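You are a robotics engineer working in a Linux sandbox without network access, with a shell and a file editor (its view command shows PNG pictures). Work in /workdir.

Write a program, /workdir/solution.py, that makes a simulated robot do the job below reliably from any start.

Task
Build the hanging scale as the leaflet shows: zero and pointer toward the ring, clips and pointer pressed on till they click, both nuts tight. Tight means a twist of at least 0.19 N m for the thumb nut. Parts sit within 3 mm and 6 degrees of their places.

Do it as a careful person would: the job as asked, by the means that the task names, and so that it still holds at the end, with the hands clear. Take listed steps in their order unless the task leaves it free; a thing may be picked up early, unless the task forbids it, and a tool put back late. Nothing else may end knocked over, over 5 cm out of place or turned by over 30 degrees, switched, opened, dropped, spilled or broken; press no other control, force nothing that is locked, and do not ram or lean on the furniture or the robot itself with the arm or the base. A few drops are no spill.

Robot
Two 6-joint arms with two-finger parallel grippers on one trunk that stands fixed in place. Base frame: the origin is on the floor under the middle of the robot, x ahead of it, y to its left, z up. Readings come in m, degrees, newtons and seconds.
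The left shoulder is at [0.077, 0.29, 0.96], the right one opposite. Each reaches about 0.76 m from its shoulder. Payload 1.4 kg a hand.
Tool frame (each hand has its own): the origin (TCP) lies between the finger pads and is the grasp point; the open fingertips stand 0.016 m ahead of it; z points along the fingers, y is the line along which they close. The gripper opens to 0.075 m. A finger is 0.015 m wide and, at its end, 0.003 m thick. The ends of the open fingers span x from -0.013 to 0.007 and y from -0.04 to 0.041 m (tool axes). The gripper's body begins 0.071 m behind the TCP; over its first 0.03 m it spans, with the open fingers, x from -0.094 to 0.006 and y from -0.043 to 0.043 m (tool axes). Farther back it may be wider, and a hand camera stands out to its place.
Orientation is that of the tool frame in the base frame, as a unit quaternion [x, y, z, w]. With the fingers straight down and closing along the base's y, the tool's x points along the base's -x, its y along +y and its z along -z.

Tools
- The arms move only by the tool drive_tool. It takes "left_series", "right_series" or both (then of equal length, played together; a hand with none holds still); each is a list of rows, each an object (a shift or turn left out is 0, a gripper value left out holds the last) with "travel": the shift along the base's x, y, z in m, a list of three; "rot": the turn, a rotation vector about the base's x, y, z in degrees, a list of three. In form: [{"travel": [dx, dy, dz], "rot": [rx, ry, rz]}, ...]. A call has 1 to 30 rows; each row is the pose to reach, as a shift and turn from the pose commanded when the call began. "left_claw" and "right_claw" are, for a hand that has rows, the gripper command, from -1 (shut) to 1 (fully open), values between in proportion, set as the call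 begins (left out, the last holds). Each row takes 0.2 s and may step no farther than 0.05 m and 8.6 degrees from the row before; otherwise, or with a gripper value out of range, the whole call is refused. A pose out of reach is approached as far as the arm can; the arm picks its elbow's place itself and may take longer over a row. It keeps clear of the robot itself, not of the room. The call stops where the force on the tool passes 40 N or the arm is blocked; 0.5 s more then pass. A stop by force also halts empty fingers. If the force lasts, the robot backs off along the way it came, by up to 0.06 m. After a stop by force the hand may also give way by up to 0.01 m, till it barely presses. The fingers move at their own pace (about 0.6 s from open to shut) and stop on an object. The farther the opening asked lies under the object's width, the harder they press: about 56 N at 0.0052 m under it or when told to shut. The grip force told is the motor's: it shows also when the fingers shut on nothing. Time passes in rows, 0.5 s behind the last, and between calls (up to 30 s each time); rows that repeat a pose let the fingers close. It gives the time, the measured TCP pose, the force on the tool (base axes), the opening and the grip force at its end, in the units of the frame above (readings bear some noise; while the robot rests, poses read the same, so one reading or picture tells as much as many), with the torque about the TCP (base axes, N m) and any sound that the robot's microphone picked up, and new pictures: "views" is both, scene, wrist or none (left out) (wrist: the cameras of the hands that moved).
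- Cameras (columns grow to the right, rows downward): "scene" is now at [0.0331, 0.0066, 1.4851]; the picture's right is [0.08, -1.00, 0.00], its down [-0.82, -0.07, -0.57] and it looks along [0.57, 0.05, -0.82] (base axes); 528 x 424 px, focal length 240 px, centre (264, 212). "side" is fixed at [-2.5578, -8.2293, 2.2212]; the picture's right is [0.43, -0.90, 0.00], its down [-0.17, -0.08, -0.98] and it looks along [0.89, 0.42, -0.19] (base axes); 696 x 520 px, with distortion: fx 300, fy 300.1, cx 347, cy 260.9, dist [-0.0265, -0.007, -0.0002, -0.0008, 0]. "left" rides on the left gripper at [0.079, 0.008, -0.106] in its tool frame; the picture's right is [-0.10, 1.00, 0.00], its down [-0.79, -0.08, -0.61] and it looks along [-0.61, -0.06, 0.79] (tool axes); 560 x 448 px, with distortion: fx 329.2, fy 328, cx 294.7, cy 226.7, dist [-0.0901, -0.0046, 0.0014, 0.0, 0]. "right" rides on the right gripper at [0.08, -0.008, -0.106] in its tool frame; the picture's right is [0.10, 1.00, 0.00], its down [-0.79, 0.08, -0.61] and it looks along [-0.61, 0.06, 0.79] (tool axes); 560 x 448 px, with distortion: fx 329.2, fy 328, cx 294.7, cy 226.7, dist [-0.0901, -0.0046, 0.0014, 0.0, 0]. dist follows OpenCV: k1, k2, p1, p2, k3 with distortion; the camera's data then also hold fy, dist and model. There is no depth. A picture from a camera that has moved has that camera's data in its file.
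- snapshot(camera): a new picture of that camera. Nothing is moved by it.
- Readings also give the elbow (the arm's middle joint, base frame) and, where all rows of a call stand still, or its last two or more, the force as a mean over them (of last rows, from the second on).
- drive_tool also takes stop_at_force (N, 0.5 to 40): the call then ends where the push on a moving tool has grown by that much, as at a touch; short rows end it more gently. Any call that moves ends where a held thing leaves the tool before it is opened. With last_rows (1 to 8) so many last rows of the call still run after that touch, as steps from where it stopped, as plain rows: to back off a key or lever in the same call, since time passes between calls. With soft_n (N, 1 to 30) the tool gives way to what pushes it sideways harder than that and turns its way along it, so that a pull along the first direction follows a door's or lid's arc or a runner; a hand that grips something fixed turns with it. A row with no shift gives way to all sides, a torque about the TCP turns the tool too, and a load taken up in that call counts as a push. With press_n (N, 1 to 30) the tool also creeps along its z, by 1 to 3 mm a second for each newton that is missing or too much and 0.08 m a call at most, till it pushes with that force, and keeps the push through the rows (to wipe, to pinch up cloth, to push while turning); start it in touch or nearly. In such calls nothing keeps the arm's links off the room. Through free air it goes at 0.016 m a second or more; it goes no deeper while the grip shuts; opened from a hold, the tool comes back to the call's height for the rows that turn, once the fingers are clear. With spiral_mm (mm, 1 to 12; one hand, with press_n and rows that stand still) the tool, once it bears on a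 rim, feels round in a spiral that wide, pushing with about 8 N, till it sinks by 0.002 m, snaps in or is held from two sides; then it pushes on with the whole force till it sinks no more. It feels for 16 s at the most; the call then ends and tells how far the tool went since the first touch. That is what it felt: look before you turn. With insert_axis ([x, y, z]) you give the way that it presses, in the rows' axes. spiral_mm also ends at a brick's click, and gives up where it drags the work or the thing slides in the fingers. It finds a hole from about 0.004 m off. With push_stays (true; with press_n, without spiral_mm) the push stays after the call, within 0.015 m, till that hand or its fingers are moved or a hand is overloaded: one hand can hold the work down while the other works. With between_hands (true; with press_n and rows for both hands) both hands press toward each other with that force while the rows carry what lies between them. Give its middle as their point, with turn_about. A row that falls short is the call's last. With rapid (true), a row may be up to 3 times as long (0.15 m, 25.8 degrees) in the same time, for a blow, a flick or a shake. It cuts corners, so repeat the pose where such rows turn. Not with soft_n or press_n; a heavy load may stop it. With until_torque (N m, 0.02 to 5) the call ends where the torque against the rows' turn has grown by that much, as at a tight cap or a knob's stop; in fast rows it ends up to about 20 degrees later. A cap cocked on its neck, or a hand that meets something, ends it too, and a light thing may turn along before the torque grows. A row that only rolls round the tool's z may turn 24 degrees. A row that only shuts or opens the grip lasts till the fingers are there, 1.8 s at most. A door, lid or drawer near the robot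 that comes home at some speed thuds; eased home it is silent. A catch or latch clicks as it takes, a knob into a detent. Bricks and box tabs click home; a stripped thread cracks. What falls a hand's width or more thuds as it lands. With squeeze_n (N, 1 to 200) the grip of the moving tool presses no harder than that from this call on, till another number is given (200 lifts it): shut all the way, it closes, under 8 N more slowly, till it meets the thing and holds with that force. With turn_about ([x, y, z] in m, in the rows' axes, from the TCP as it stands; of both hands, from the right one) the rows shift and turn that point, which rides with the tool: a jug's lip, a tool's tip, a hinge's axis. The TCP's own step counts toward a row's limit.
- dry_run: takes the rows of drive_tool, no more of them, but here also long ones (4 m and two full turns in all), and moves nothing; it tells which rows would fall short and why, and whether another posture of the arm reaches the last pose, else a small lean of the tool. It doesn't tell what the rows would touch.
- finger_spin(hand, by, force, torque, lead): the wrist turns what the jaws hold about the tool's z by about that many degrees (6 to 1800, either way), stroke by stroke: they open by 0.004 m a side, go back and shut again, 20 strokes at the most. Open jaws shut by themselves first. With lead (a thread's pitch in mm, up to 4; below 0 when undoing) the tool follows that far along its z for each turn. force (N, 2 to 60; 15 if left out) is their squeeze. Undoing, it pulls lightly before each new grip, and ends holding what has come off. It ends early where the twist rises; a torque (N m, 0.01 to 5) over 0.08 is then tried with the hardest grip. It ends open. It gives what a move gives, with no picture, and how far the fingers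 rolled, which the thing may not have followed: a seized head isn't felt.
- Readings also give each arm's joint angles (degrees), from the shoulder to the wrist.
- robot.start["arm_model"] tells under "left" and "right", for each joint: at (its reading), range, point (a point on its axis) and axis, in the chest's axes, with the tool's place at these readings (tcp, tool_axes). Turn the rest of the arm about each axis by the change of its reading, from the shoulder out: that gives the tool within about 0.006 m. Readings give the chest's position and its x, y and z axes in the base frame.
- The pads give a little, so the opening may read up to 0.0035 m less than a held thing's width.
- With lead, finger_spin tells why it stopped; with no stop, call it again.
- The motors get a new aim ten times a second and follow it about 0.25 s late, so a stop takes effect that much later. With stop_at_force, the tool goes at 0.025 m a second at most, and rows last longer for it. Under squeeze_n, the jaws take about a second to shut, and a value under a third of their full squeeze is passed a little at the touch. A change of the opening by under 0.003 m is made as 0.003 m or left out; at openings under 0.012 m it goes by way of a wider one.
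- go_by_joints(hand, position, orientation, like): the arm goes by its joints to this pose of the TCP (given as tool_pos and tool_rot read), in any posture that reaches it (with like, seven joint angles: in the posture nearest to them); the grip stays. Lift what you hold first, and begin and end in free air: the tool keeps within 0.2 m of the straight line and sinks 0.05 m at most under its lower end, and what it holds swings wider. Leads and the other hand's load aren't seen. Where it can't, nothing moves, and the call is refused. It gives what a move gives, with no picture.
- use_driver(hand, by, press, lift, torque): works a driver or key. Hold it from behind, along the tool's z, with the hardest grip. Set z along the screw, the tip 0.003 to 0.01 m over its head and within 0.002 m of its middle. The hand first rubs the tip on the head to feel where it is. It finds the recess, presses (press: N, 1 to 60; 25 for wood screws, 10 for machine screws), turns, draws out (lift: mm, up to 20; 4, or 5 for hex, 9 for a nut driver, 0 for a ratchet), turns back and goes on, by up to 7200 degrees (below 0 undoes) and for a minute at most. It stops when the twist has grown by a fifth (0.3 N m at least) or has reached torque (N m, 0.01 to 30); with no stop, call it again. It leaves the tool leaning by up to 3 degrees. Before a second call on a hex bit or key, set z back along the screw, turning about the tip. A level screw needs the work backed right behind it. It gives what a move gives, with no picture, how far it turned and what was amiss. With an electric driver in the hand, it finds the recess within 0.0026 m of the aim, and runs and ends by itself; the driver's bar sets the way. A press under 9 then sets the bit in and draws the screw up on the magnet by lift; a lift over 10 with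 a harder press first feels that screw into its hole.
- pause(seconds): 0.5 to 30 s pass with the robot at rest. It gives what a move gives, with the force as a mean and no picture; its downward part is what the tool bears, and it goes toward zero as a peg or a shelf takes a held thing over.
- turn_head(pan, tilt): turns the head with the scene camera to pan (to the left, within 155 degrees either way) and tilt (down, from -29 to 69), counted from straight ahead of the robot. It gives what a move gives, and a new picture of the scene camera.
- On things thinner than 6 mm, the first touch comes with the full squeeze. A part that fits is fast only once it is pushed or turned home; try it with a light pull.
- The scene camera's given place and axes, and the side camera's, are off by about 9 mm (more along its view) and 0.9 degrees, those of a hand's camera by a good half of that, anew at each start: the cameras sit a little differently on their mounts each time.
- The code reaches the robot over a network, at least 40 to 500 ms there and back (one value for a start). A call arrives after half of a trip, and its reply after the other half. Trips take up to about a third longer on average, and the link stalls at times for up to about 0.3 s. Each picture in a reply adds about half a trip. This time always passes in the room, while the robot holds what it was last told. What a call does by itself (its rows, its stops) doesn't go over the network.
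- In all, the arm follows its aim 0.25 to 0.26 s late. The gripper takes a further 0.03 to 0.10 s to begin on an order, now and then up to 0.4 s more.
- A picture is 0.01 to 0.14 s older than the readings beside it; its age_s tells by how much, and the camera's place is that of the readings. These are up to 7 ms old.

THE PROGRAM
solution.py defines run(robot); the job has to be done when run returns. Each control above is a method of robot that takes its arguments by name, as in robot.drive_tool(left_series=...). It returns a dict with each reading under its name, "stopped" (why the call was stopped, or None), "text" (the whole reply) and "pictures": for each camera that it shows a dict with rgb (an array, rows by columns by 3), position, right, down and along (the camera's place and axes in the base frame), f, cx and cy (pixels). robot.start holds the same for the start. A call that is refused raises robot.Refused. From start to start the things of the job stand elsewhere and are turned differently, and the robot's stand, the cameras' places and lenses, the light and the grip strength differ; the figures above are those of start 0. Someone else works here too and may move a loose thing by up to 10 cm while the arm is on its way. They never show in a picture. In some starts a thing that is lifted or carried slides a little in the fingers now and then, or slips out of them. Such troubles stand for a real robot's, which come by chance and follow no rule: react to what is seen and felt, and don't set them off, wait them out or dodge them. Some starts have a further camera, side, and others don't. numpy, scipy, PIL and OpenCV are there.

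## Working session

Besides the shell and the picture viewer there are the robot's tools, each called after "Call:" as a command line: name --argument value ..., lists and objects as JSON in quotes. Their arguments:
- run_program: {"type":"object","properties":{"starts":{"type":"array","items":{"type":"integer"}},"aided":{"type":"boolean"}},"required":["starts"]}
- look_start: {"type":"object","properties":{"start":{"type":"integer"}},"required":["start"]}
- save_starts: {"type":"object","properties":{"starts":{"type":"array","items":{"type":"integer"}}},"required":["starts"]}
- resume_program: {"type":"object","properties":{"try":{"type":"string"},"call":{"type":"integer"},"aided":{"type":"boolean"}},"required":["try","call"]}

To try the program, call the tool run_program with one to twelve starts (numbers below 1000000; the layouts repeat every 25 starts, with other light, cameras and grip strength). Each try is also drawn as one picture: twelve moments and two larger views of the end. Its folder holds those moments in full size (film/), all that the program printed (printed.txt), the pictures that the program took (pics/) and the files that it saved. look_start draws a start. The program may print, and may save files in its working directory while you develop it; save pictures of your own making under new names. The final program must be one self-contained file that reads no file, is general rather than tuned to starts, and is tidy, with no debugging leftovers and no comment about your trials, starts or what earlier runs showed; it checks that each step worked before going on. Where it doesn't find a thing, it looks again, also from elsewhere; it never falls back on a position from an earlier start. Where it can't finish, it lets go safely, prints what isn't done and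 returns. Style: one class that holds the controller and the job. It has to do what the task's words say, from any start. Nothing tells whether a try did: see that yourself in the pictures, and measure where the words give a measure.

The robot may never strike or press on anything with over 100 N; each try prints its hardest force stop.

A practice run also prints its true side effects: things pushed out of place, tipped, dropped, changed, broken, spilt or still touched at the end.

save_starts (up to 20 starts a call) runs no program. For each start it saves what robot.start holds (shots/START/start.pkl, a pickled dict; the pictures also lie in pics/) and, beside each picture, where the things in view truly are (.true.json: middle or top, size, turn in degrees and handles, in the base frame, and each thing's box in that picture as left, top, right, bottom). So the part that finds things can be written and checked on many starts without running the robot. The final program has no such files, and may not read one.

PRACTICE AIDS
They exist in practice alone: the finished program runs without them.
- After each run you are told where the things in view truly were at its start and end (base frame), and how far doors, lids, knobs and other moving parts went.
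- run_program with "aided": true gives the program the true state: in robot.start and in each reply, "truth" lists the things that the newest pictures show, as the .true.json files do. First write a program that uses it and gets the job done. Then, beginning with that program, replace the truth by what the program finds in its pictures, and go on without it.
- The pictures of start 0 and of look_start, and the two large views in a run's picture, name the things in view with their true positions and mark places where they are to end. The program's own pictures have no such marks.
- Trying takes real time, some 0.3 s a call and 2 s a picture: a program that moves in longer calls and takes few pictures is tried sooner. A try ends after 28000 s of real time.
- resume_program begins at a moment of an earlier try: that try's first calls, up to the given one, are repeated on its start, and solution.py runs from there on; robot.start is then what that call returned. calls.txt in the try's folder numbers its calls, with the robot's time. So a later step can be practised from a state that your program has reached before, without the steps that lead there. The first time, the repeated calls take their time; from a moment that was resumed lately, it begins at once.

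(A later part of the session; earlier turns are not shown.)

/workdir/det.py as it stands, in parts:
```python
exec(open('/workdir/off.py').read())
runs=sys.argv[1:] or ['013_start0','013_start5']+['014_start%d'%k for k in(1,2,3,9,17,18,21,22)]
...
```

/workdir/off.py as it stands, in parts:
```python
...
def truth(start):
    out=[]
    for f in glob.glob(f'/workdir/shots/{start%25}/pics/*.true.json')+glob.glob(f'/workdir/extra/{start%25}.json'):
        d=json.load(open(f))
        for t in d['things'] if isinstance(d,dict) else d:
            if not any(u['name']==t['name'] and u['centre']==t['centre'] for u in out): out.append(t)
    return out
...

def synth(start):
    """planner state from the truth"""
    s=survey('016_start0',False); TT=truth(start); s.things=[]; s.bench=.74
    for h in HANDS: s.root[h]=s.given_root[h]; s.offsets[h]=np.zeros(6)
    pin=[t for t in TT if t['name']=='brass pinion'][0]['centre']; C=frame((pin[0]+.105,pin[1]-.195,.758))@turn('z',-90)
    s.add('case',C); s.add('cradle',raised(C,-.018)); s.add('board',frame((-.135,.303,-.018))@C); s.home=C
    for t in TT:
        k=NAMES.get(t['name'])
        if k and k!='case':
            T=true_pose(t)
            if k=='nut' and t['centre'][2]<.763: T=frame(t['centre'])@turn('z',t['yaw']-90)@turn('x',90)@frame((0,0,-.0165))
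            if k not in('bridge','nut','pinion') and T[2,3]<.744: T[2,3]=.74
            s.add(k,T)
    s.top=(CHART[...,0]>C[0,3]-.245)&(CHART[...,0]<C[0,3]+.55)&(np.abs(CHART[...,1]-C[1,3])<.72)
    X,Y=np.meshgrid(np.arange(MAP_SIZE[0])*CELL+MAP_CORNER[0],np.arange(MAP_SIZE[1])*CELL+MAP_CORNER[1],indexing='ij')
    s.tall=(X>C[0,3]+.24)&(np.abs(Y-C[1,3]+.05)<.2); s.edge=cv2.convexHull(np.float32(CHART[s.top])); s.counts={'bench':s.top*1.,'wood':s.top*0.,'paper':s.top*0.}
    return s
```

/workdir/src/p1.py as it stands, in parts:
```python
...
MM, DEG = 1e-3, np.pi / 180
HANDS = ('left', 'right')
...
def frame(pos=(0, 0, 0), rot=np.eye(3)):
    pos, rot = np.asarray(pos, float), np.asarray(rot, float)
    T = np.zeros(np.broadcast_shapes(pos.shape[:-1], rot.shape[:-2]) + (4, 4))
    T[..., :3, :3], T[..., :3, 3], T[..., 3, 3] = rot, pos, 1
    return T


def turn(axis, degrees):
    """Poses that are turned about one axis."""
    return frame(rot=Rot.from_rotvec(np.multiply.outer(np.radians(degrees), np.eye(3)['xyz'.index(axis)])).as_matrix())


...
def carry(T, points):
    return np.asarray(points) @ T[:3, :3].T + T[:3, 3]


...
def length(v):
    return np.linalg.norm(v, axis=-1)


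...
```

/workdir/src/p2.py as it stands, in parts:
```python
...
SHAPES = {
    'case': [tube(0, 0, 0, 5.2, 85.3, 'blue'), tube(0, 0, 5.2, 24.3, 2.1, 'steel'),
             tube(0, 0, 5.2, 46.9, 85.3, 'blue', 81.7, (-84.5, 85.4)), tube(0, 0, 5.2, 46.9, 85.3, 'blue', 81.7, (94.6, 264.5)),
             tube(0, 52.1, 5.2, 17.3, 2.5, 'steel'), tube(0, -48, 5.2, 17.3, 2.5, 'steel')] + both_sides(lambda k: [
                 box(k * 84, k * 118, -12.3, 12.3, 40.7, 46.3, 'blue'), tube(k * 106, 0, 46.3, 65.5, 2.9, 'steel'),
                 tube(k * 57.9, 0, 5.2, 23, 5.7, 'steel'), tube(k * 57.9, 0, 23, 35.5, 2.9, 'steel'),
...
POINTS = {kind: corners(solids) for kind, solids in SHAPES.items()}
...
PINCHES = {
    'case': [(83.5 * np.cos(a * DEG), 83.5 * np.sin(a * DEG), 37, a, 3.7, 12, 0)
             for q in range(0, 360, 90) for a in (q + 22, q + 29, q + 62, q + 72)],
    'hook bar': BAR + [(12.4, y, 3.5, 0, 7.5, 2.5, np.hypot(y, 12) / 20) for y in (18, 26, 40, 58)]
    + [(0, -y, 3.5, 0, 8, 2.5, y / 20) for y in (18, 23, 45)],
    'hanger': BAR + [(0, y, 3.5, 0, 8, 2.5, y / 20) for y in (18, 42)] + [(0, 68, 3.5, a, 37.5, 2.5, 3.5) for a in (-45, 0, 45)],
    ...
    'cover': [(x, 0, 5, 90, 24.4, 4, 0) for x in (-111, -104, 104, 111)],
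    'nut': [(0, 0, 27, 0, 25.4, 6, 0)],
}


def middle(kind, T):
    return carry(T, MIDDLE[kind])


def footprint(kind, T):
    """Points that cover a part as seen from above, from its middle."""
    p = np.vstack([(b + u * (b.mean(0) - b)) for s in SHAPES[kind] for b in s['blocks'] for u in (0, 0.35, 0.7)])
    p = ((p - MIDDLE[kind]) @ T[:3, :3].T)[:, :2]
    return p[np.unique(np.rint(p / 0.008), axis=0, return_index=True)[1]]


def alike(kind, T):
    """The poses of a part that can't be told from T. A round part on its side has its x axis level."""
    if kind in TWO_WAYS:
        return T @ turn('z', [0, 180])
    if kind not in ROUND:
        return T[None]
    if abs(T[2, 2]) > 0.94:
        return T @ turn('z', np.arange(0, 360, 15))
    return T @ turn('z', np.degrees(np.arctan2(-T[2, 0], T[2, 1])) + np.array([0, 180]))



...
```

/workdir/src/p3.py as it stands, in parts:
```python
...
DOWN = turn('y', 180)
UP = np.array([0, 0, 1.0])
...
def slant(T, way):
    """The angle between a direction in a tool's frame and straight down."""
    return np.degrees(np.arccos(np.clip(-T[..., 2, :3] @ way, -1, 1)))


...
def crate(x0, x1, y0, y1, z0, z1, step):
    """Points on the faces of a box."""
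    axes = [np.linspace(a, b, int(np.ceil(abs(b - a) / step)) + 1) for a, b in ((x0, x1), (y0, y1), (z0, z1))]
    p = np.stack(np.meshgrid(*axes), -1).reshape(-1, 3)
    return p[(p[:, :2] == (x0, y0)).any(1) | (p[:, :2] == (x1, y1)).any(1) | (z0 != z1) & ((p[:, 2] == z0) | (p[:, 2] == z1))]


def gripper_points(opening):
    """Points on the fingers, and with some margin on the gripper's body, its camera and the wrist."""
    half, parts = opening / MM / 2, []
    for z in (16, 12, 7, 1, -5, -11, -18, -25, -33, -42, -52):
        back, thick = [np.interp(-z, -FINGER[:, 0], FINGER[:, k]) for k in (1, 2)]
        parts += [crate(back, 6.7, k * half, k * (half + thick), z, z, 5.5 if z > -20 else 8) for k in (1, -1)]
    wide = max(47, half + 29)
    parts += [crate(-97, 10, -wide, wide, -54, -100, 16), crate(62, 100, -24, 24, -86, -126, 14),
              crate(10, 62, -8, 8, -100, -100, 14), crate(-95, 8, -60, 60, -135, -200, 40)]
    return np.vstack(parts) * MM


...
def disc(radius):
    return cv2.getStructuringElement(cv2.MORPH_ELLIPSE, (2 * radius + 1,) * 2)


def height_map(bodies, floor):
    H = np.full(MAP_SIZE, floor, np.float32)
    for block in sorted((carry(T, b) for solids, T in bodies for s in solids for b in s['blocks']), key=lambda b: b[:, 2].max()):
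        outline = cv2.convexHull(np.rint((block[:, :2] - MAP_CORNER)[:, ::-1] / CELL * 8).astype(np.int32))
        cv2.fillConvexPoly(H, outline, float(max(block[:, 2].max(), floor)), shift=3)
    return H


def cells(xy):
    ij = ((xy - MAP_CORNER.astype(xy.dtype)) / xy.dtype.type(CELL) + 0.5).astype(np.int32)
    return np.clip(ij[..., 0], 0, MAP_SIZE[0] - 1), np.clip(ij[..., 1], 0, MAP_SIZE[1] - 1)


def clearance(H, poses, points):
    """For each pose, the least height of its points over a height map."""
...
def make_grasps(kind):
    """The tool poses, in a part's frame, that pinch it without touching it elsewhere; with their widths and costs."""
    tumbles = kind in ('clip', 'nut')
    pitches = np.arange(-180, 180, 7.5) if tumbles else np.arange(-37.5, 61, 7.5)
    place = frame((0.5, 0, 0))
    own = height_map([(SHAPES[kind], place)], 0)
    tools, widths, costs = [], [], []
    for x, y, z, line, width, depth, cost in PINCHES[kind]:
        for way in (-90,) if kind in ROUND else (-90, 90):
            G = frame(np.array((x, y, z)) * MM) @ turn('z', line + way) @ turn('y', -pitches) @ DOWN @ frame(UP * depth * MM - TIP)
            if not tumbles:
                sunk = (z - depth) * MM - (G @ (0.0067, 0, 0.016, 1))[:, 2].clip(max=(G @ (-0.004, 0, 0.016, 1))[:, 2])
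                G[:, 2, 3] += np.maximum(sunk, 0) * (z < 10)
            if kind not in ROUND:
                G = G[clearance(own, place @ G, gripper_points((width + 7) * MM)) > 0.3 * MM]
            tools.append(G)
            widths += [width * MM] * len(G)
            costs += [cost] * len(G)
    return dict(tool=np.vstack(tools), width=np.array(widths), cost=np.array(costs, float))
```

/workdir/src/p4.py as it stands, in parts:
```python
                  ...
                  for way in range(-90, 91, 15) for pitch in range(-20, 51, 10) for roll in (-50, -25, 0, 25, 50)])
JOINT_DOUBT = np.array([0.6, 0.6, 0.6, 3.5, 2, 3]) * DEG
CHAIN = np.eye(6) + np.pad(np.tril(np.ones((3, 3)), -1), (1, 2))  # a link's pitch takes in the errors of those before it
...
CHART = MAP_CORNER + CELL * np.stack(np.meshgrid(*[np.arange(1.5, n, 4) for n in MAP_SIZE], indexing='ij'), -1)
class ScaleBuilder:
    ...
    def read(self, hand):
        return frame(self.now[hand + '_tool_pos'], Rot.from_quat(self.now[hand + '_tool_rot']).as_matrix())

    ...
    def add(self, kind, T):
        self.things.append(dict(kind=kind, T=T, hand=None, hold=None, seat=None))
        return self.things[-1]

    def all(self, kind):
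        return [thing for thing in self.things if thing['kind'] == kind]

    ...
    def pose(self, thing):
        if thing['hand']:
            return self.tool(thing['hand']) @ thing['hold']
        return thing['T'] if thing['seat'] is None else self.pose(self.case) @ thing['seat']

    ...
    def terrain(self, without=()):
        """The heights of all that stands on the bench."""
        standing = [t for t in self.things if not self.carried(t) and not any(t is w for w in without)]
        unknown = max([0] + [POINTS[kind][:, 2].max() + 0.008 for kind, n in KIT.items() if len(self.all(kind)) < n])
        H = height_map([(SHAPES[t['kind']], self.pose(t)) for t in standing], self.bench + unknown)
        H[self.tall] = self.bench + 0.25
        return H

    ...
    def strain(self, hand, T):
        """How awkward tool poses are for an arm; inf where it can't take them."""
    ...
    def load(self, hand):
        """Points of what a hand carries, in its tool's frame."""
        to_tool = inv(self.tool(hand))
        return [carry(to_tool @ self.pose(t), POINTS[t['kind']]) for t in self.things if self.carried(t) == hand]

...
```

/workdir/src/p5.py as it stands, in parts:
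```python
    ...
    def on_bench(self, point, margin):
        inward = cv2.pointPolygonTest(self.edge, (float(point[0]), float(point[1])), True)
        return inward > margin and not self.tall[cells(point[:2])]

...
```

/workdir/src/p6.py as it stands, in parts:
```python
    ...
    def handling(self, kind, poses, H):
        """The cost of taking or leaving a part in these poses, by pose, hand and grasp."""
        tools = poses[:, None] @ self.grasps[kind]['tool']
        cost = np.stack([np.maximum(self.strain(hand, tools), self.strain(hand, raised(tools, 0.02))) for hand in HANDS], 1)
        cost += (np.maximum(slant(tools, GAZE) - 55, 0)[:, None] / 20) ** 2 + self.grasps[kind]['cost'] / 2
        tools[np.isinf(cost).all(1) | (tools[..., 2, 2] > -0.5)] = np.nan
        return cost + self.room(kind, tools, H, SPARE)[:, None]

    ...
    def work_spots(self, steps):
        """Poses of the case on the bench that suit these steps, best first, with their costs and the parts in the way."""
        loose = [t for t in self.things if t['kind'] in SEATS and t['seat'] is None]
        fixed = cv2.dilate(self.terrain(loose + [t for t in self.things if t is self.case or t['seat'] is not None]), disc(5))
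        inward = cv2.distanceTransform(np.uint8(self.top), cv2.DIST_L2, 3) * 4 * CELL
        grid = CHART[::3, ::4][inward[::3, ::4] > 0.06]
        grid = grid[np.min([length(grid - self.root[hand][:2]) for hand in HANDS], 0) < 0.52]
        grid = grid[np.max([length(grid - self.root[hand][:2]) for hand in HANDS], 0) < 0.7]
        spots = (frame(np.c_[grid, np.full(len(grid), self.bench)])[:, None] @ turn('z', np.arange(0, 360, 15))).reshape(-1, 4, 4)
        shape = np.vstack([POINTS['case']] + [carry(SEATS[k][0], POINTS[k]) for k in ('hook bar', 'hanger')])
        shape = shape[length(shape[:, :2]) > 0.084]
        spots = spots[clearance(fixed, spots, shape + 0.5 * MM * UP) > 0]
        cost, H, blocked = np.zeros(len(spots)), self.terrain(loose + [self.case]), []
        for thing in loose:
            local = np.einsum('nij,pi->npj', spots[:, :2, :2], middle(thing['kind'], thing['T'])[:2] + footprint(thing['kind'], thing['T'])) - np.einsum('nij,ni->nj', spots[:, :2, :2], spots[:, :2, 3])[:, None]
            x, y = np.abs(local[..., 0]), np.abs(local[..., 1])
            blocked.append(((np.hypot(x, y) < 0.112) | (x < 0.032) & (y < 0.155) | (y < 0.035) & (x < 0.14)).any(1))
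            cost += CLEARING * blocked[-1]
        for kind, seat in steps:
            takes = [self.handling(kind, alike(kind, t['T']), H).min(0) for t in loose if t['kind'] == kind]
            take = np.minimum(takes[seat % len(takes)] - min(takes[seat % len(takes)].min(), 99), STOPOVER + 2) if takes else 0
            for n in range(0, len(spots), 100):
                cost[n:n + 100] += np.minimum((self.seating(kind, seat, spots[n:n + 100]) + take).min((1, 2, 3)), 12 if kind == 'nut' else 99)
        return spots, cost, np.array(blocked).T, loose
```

```bash
cd /workdir
python - <<'E'
p='/workdir/src/p2.py'; t=open(p).read()
a=t.index("def footprint("); b=t.index("def alike(")
t=t[:a]+'''def flesh(solids):
    """Points that fill solids, some 7 mm apart."""
    p = np.vstack([(b + u * (b[:, None] - b)).reshape(-1, 3) for s in solids for b in s['blocks']
                   for u in np.linspace(0, 0.5, 2 + int(np.ptp(b, axis=0).max() / 0.016))])
    return p[np.unique(np.rint(p / 0.007), axis=0, return_index=True)[1]]


FLESH = {kind: flesh(SHAPES[kind]) for kind in PINCHES}


def footprint(kind, T):
    """Points that cover a part as seen from above."""
    p = carry(T, FLESH[kind])[:, :2]
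    return p[np.unique(np.rint(p / 0.007), axis=0, return_index=True)[1]]


'''+t[b:]
t=t.replace("""    'nut': [(0, 0, 27, 0, 25.4, 6, 0)],
}
""","""    'nut': [(0, 0, 27, 0, 25.4, 6, 0)],
}
# Where else a fingertip can press on a part to draw it nearer.
HANDLES = {kind: [(r * np.cos(a), r * np.sin(a), 0) for a in np.radians(np.arange(0, 360, 20))] for kind, r in (('dial', 62), ('cover', 64))}
""")
open(p,'w').write(t)
p='/workdir/src/p3.py'; t=open(p).read()
t=t.replace("""    parts += [crate(-97, 10, -wide, wide, -54, -100, 16), crate(62, 100, -24, 24, -86, -126, 14),
              crate(10, 62, -8, 8, -100, -100, 14), crate(-95, 8, -60, 60, -135, -200, 40)]
""","""    camera = carry(frame((79, 0, -106)) @ turn('y', -37.6), crate(-14, 14, -23, 23, 2, -27, 14))
    parts += [crate(-97, 10, -wide, wide, -54, -100, 16), camera, crate(10, 62, -8, 8, -100, -100, 14), crate(-95, 8, -60, 60, -135, -200, 40)]
""")
t=t.replace("np.arange(-37.5, 61, 7.5)","np.r_[-37.5:46:7.5, 50]")
open(p,'w').write(t)
p='/workdir/src/p4.py'; t=open(p).read()
t=t.replace("carry(to_tool @ self.pose(t), POINTS[t['kind']])","carry(to_tool @ self.pose(t), FLESH[t['kind']])")
t=t.replace("JOINT_DOUBT =","""PRODS = np.array([turn('z', way) @ turn('y', -pitch) @ DOWN @ turn('z', roll) for way in range(-45, 46, 15)
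                  for pitch in (0, 15, 30, 40, 47, 52, 56, 60) for roll in range(-90, 91, 30)])
JOINT_DOUBT =""")
open(p,'w').write(t)
p='/workdir/src/p6.py'; t=open(p).read()
t=t.replace("middle(thing['kind'], thing['T'])[:2] + footprint(thing['kind'], thing['T'])","footprint(thing['kind'], thing['T'])")
t+='''
    def drags(self, thing):
        """Ways to draw a part along under a fingertip: hand, the tool's first and last pose, the part's pose after, cost."""
        kind, T = thing['kind'], thing['T']
        H, own = cv2.dilate(self.terrain([thing]), disc(3)), height_map([(SHAPES[kind], T)], self.bench)
        points, tips = gripper_points(0), gripper_points(0)[gripper_points(0)[:, 2] > 0.011]
        handles = carry(T, np.unique([p[:3] for p in PINCHES[kind] + HANDLES.get(kind, [])], axis=0) * MM)
        handles[:, 2] = cv2.dilate(own, disc(3))[cells(handles[:, :2])]
        for hand in HANDS:
            for handle in handles[length(handles - self.root[hand]) < 0.8]:
                way = np.degrees(np.arctan2(*(handle - self.root[hand])[1::-1]))
                tools = turn('z', way) @ PRODS
                lows = tips @ np.swapaxes(tools[:, :3, :3], 1, 2)
                low = lows[..., 2] < lows[..., 2].min(1, keepdims=True) + MM
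                tools[:, :3, 3] = handle - (lows * low[..., None]).sum(1) / low.sum(1)[:, None]
                cost = self.strain(hand, tools) + (slant(tools, UP) / 45) ** 2
                tools, cost = tools[np.isfinite(cost)], cost[np.isfinite(cost)]
                free = (clearance(H, tools, points) > 0) & (clearance(own, tools, points) > -1.5 * MM)
                order = np.argsort(cost[free])[:12]
                tools, cost = tools[free][order], cost[free][order]
                for angle in np.radians(way + 180 + np.arange(-90, 91, 22.5)) if len(tools) else ():
                    step, after, at, ok = 0.015 * np.array([np.cos(angle), np.sin(angle), 0]), T, handle, np.ones(len(tools), bool)
                    for n in range(1, 11):
                        after, at, ends = trailed(kind, after, at, step), at + step, frame(n * step) @ tools
                        ok &= np.isfinite(self.strain(hand, ends)) & (clearance(H, ends, points) > 0)
                        if not ok.any() or H[cells(footprint(kind, after))].max() > T[2, 3] + 2 * MM or not self.on_bench(middle(kind, after), 0.06):
                            break
                        if n in (2, 4, 6, 8, 10):
                            yield hand, tools[ok][0], ends[ok][0], after, cost[ok][0] + 0.1 * n
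'''
open(p,'w').write(t)
p='/workdir/src/p2.py'; t=open(p).read()
t=t.replace('''def alike(kind, T):''','''def trailed(kind, T, handle, step):
    """The pose of a part after a point of it is drawn along the bench by a short step."""
    p = carry(T, FLESH[kind]) - handle
    angle = -np.cross(p.mean(0), step)[2] / (p[:, :2] ** 2).sum(1).mean()
    return frame(handle + step) @ turn('z', np.degrees(angle)) @ frame(-handle) @ T


def alike(kind, T):''')
open(p,'w').write(t)
p='/workdir/off.py'; t=open(p).read()
t=t.replace("    s.top=(CHART[...,0]>C","    if start%25 in EXTRA and len(s.all('clip'))<2: s.add('clip',frame((*EXTRA[start%25],.74)))\n    s.top=(CHART[...,0]>C")
t=t.replace("def synth(","EXTRA={4:(.70,.04),7:(.569,.222),18:(.65,.235)}\ndef synth(")
open(p,'w').write(t)
E
cat > /tmp/a.py <<'E'
exec(open('/workdir/off.py').read())
print({k:len(v) for k,v in FLESH.items()})
for st in range(25):
    s=synth(st); out=[]; s.things.remove(s.case)
    for t in s.things:
        if t['kind'] in PINCHES:
            H=s.terrain([t]); c=s.handling(t['kind'],alike(t['kind'],t['T']),H).min()
            if c>6:
                t0=time.time(); D=list(s.drags(t)); best=np.inf
                if D:
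                    P=np.array([alike(t['kind'],d[3]) for d in D]); h=np.array([s.handling(t['kind'],p,H).min() for p in P[:, :1]]) if 0 else s.handling(t['kind'],P.reshape(-1,4,4),H).reshape(len(D),-1).min(1)
                    tot=h+[d[4] for d in D]; best=tot.min(); d=D[tot.argmin()]
                out.append('%s %.1f'%(t['kind'],c)+str(np.round(middle(t['kind'],t['T'])[:2],2))+' drags %d best %.1f (%.0fs)'%(len(D),best,time.time()-t0))
    if out: print(st,', '.join(out))
E
python /tmp/a.py
```

```text
{'case': 1974, 'hook bar': 184, 'hanger': 164, 'spring': 111, 'pinion': 65, 'bridge': 98, 'clip': 27, 'dial': 477, 'pointer': 43, 'cover': 1225, 'nut': 90}
0 spring inf[0.73 0.08] drags 32 best 5.7 (0s)
1 cover inf[0.69 0.28] drags 840 best 1.2 (2s)
3 cover inf[0.7  0.35] drags 745 best 1.4 (2s)
4 cover inf[0.74 0.33] drags 917 best 1.7 (2s), clip inf[0.7  0.04] drags 40 best 6.4 (0s)
5 cover inf[0.71 0.37] drags 793 best 1.4 (2s), nut inf[0.75 0.07] drags 9 best inf (0s)
6 hook bar inf[ 0.75 -0.18] drags 262 best 3.1 (1s), nut inf[0.46 0.22] drags 21 best 0.2 (0s)
7 cover inf[0.75 0.27] drags 562 best 1.9 (1s), nut inf[0.51 0.45] drags 21 best 0.2 (0s)
8 cover inf[0.74 0.42] drags 771 best 1.8 (2s)
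9 spring inf[ 0.72 -0.01] drags 22 best inf (0s)
10 dial inf[ 0.77 -0.33] drags 561 best 2.1 (1s), cover inf[0.69 0.48] drags 886 best 1.1 (2s)
11 cover inf[0.69 0.24] drags 732 best 1.1 (2s)
12 nut inf[0.37 0.3 ] drags 0 best inf (0s)
14 cover inf[0.78 0.42] drags 473 best 2.7 (1s)
15 dial inf[ 0.76 -0.43] drags 428 best 2.4 (1s), cover inf[0.72 0.32] drags 859 best 1.6 (2s)
17 nut inf[0.66 0.33] drags 29 best 1.1 (0s)
19 cover inf[0.8 0.4] drags 497 best 2.2 (1s)
22 cover inf[0.65 0.52] drags 706 best 1.2 (2s), nut inf[0.4  0.58] drags 9 best inf (0s)
23 cover inf[0.78 0.48] drags 411 best 2.2 (1s)
```

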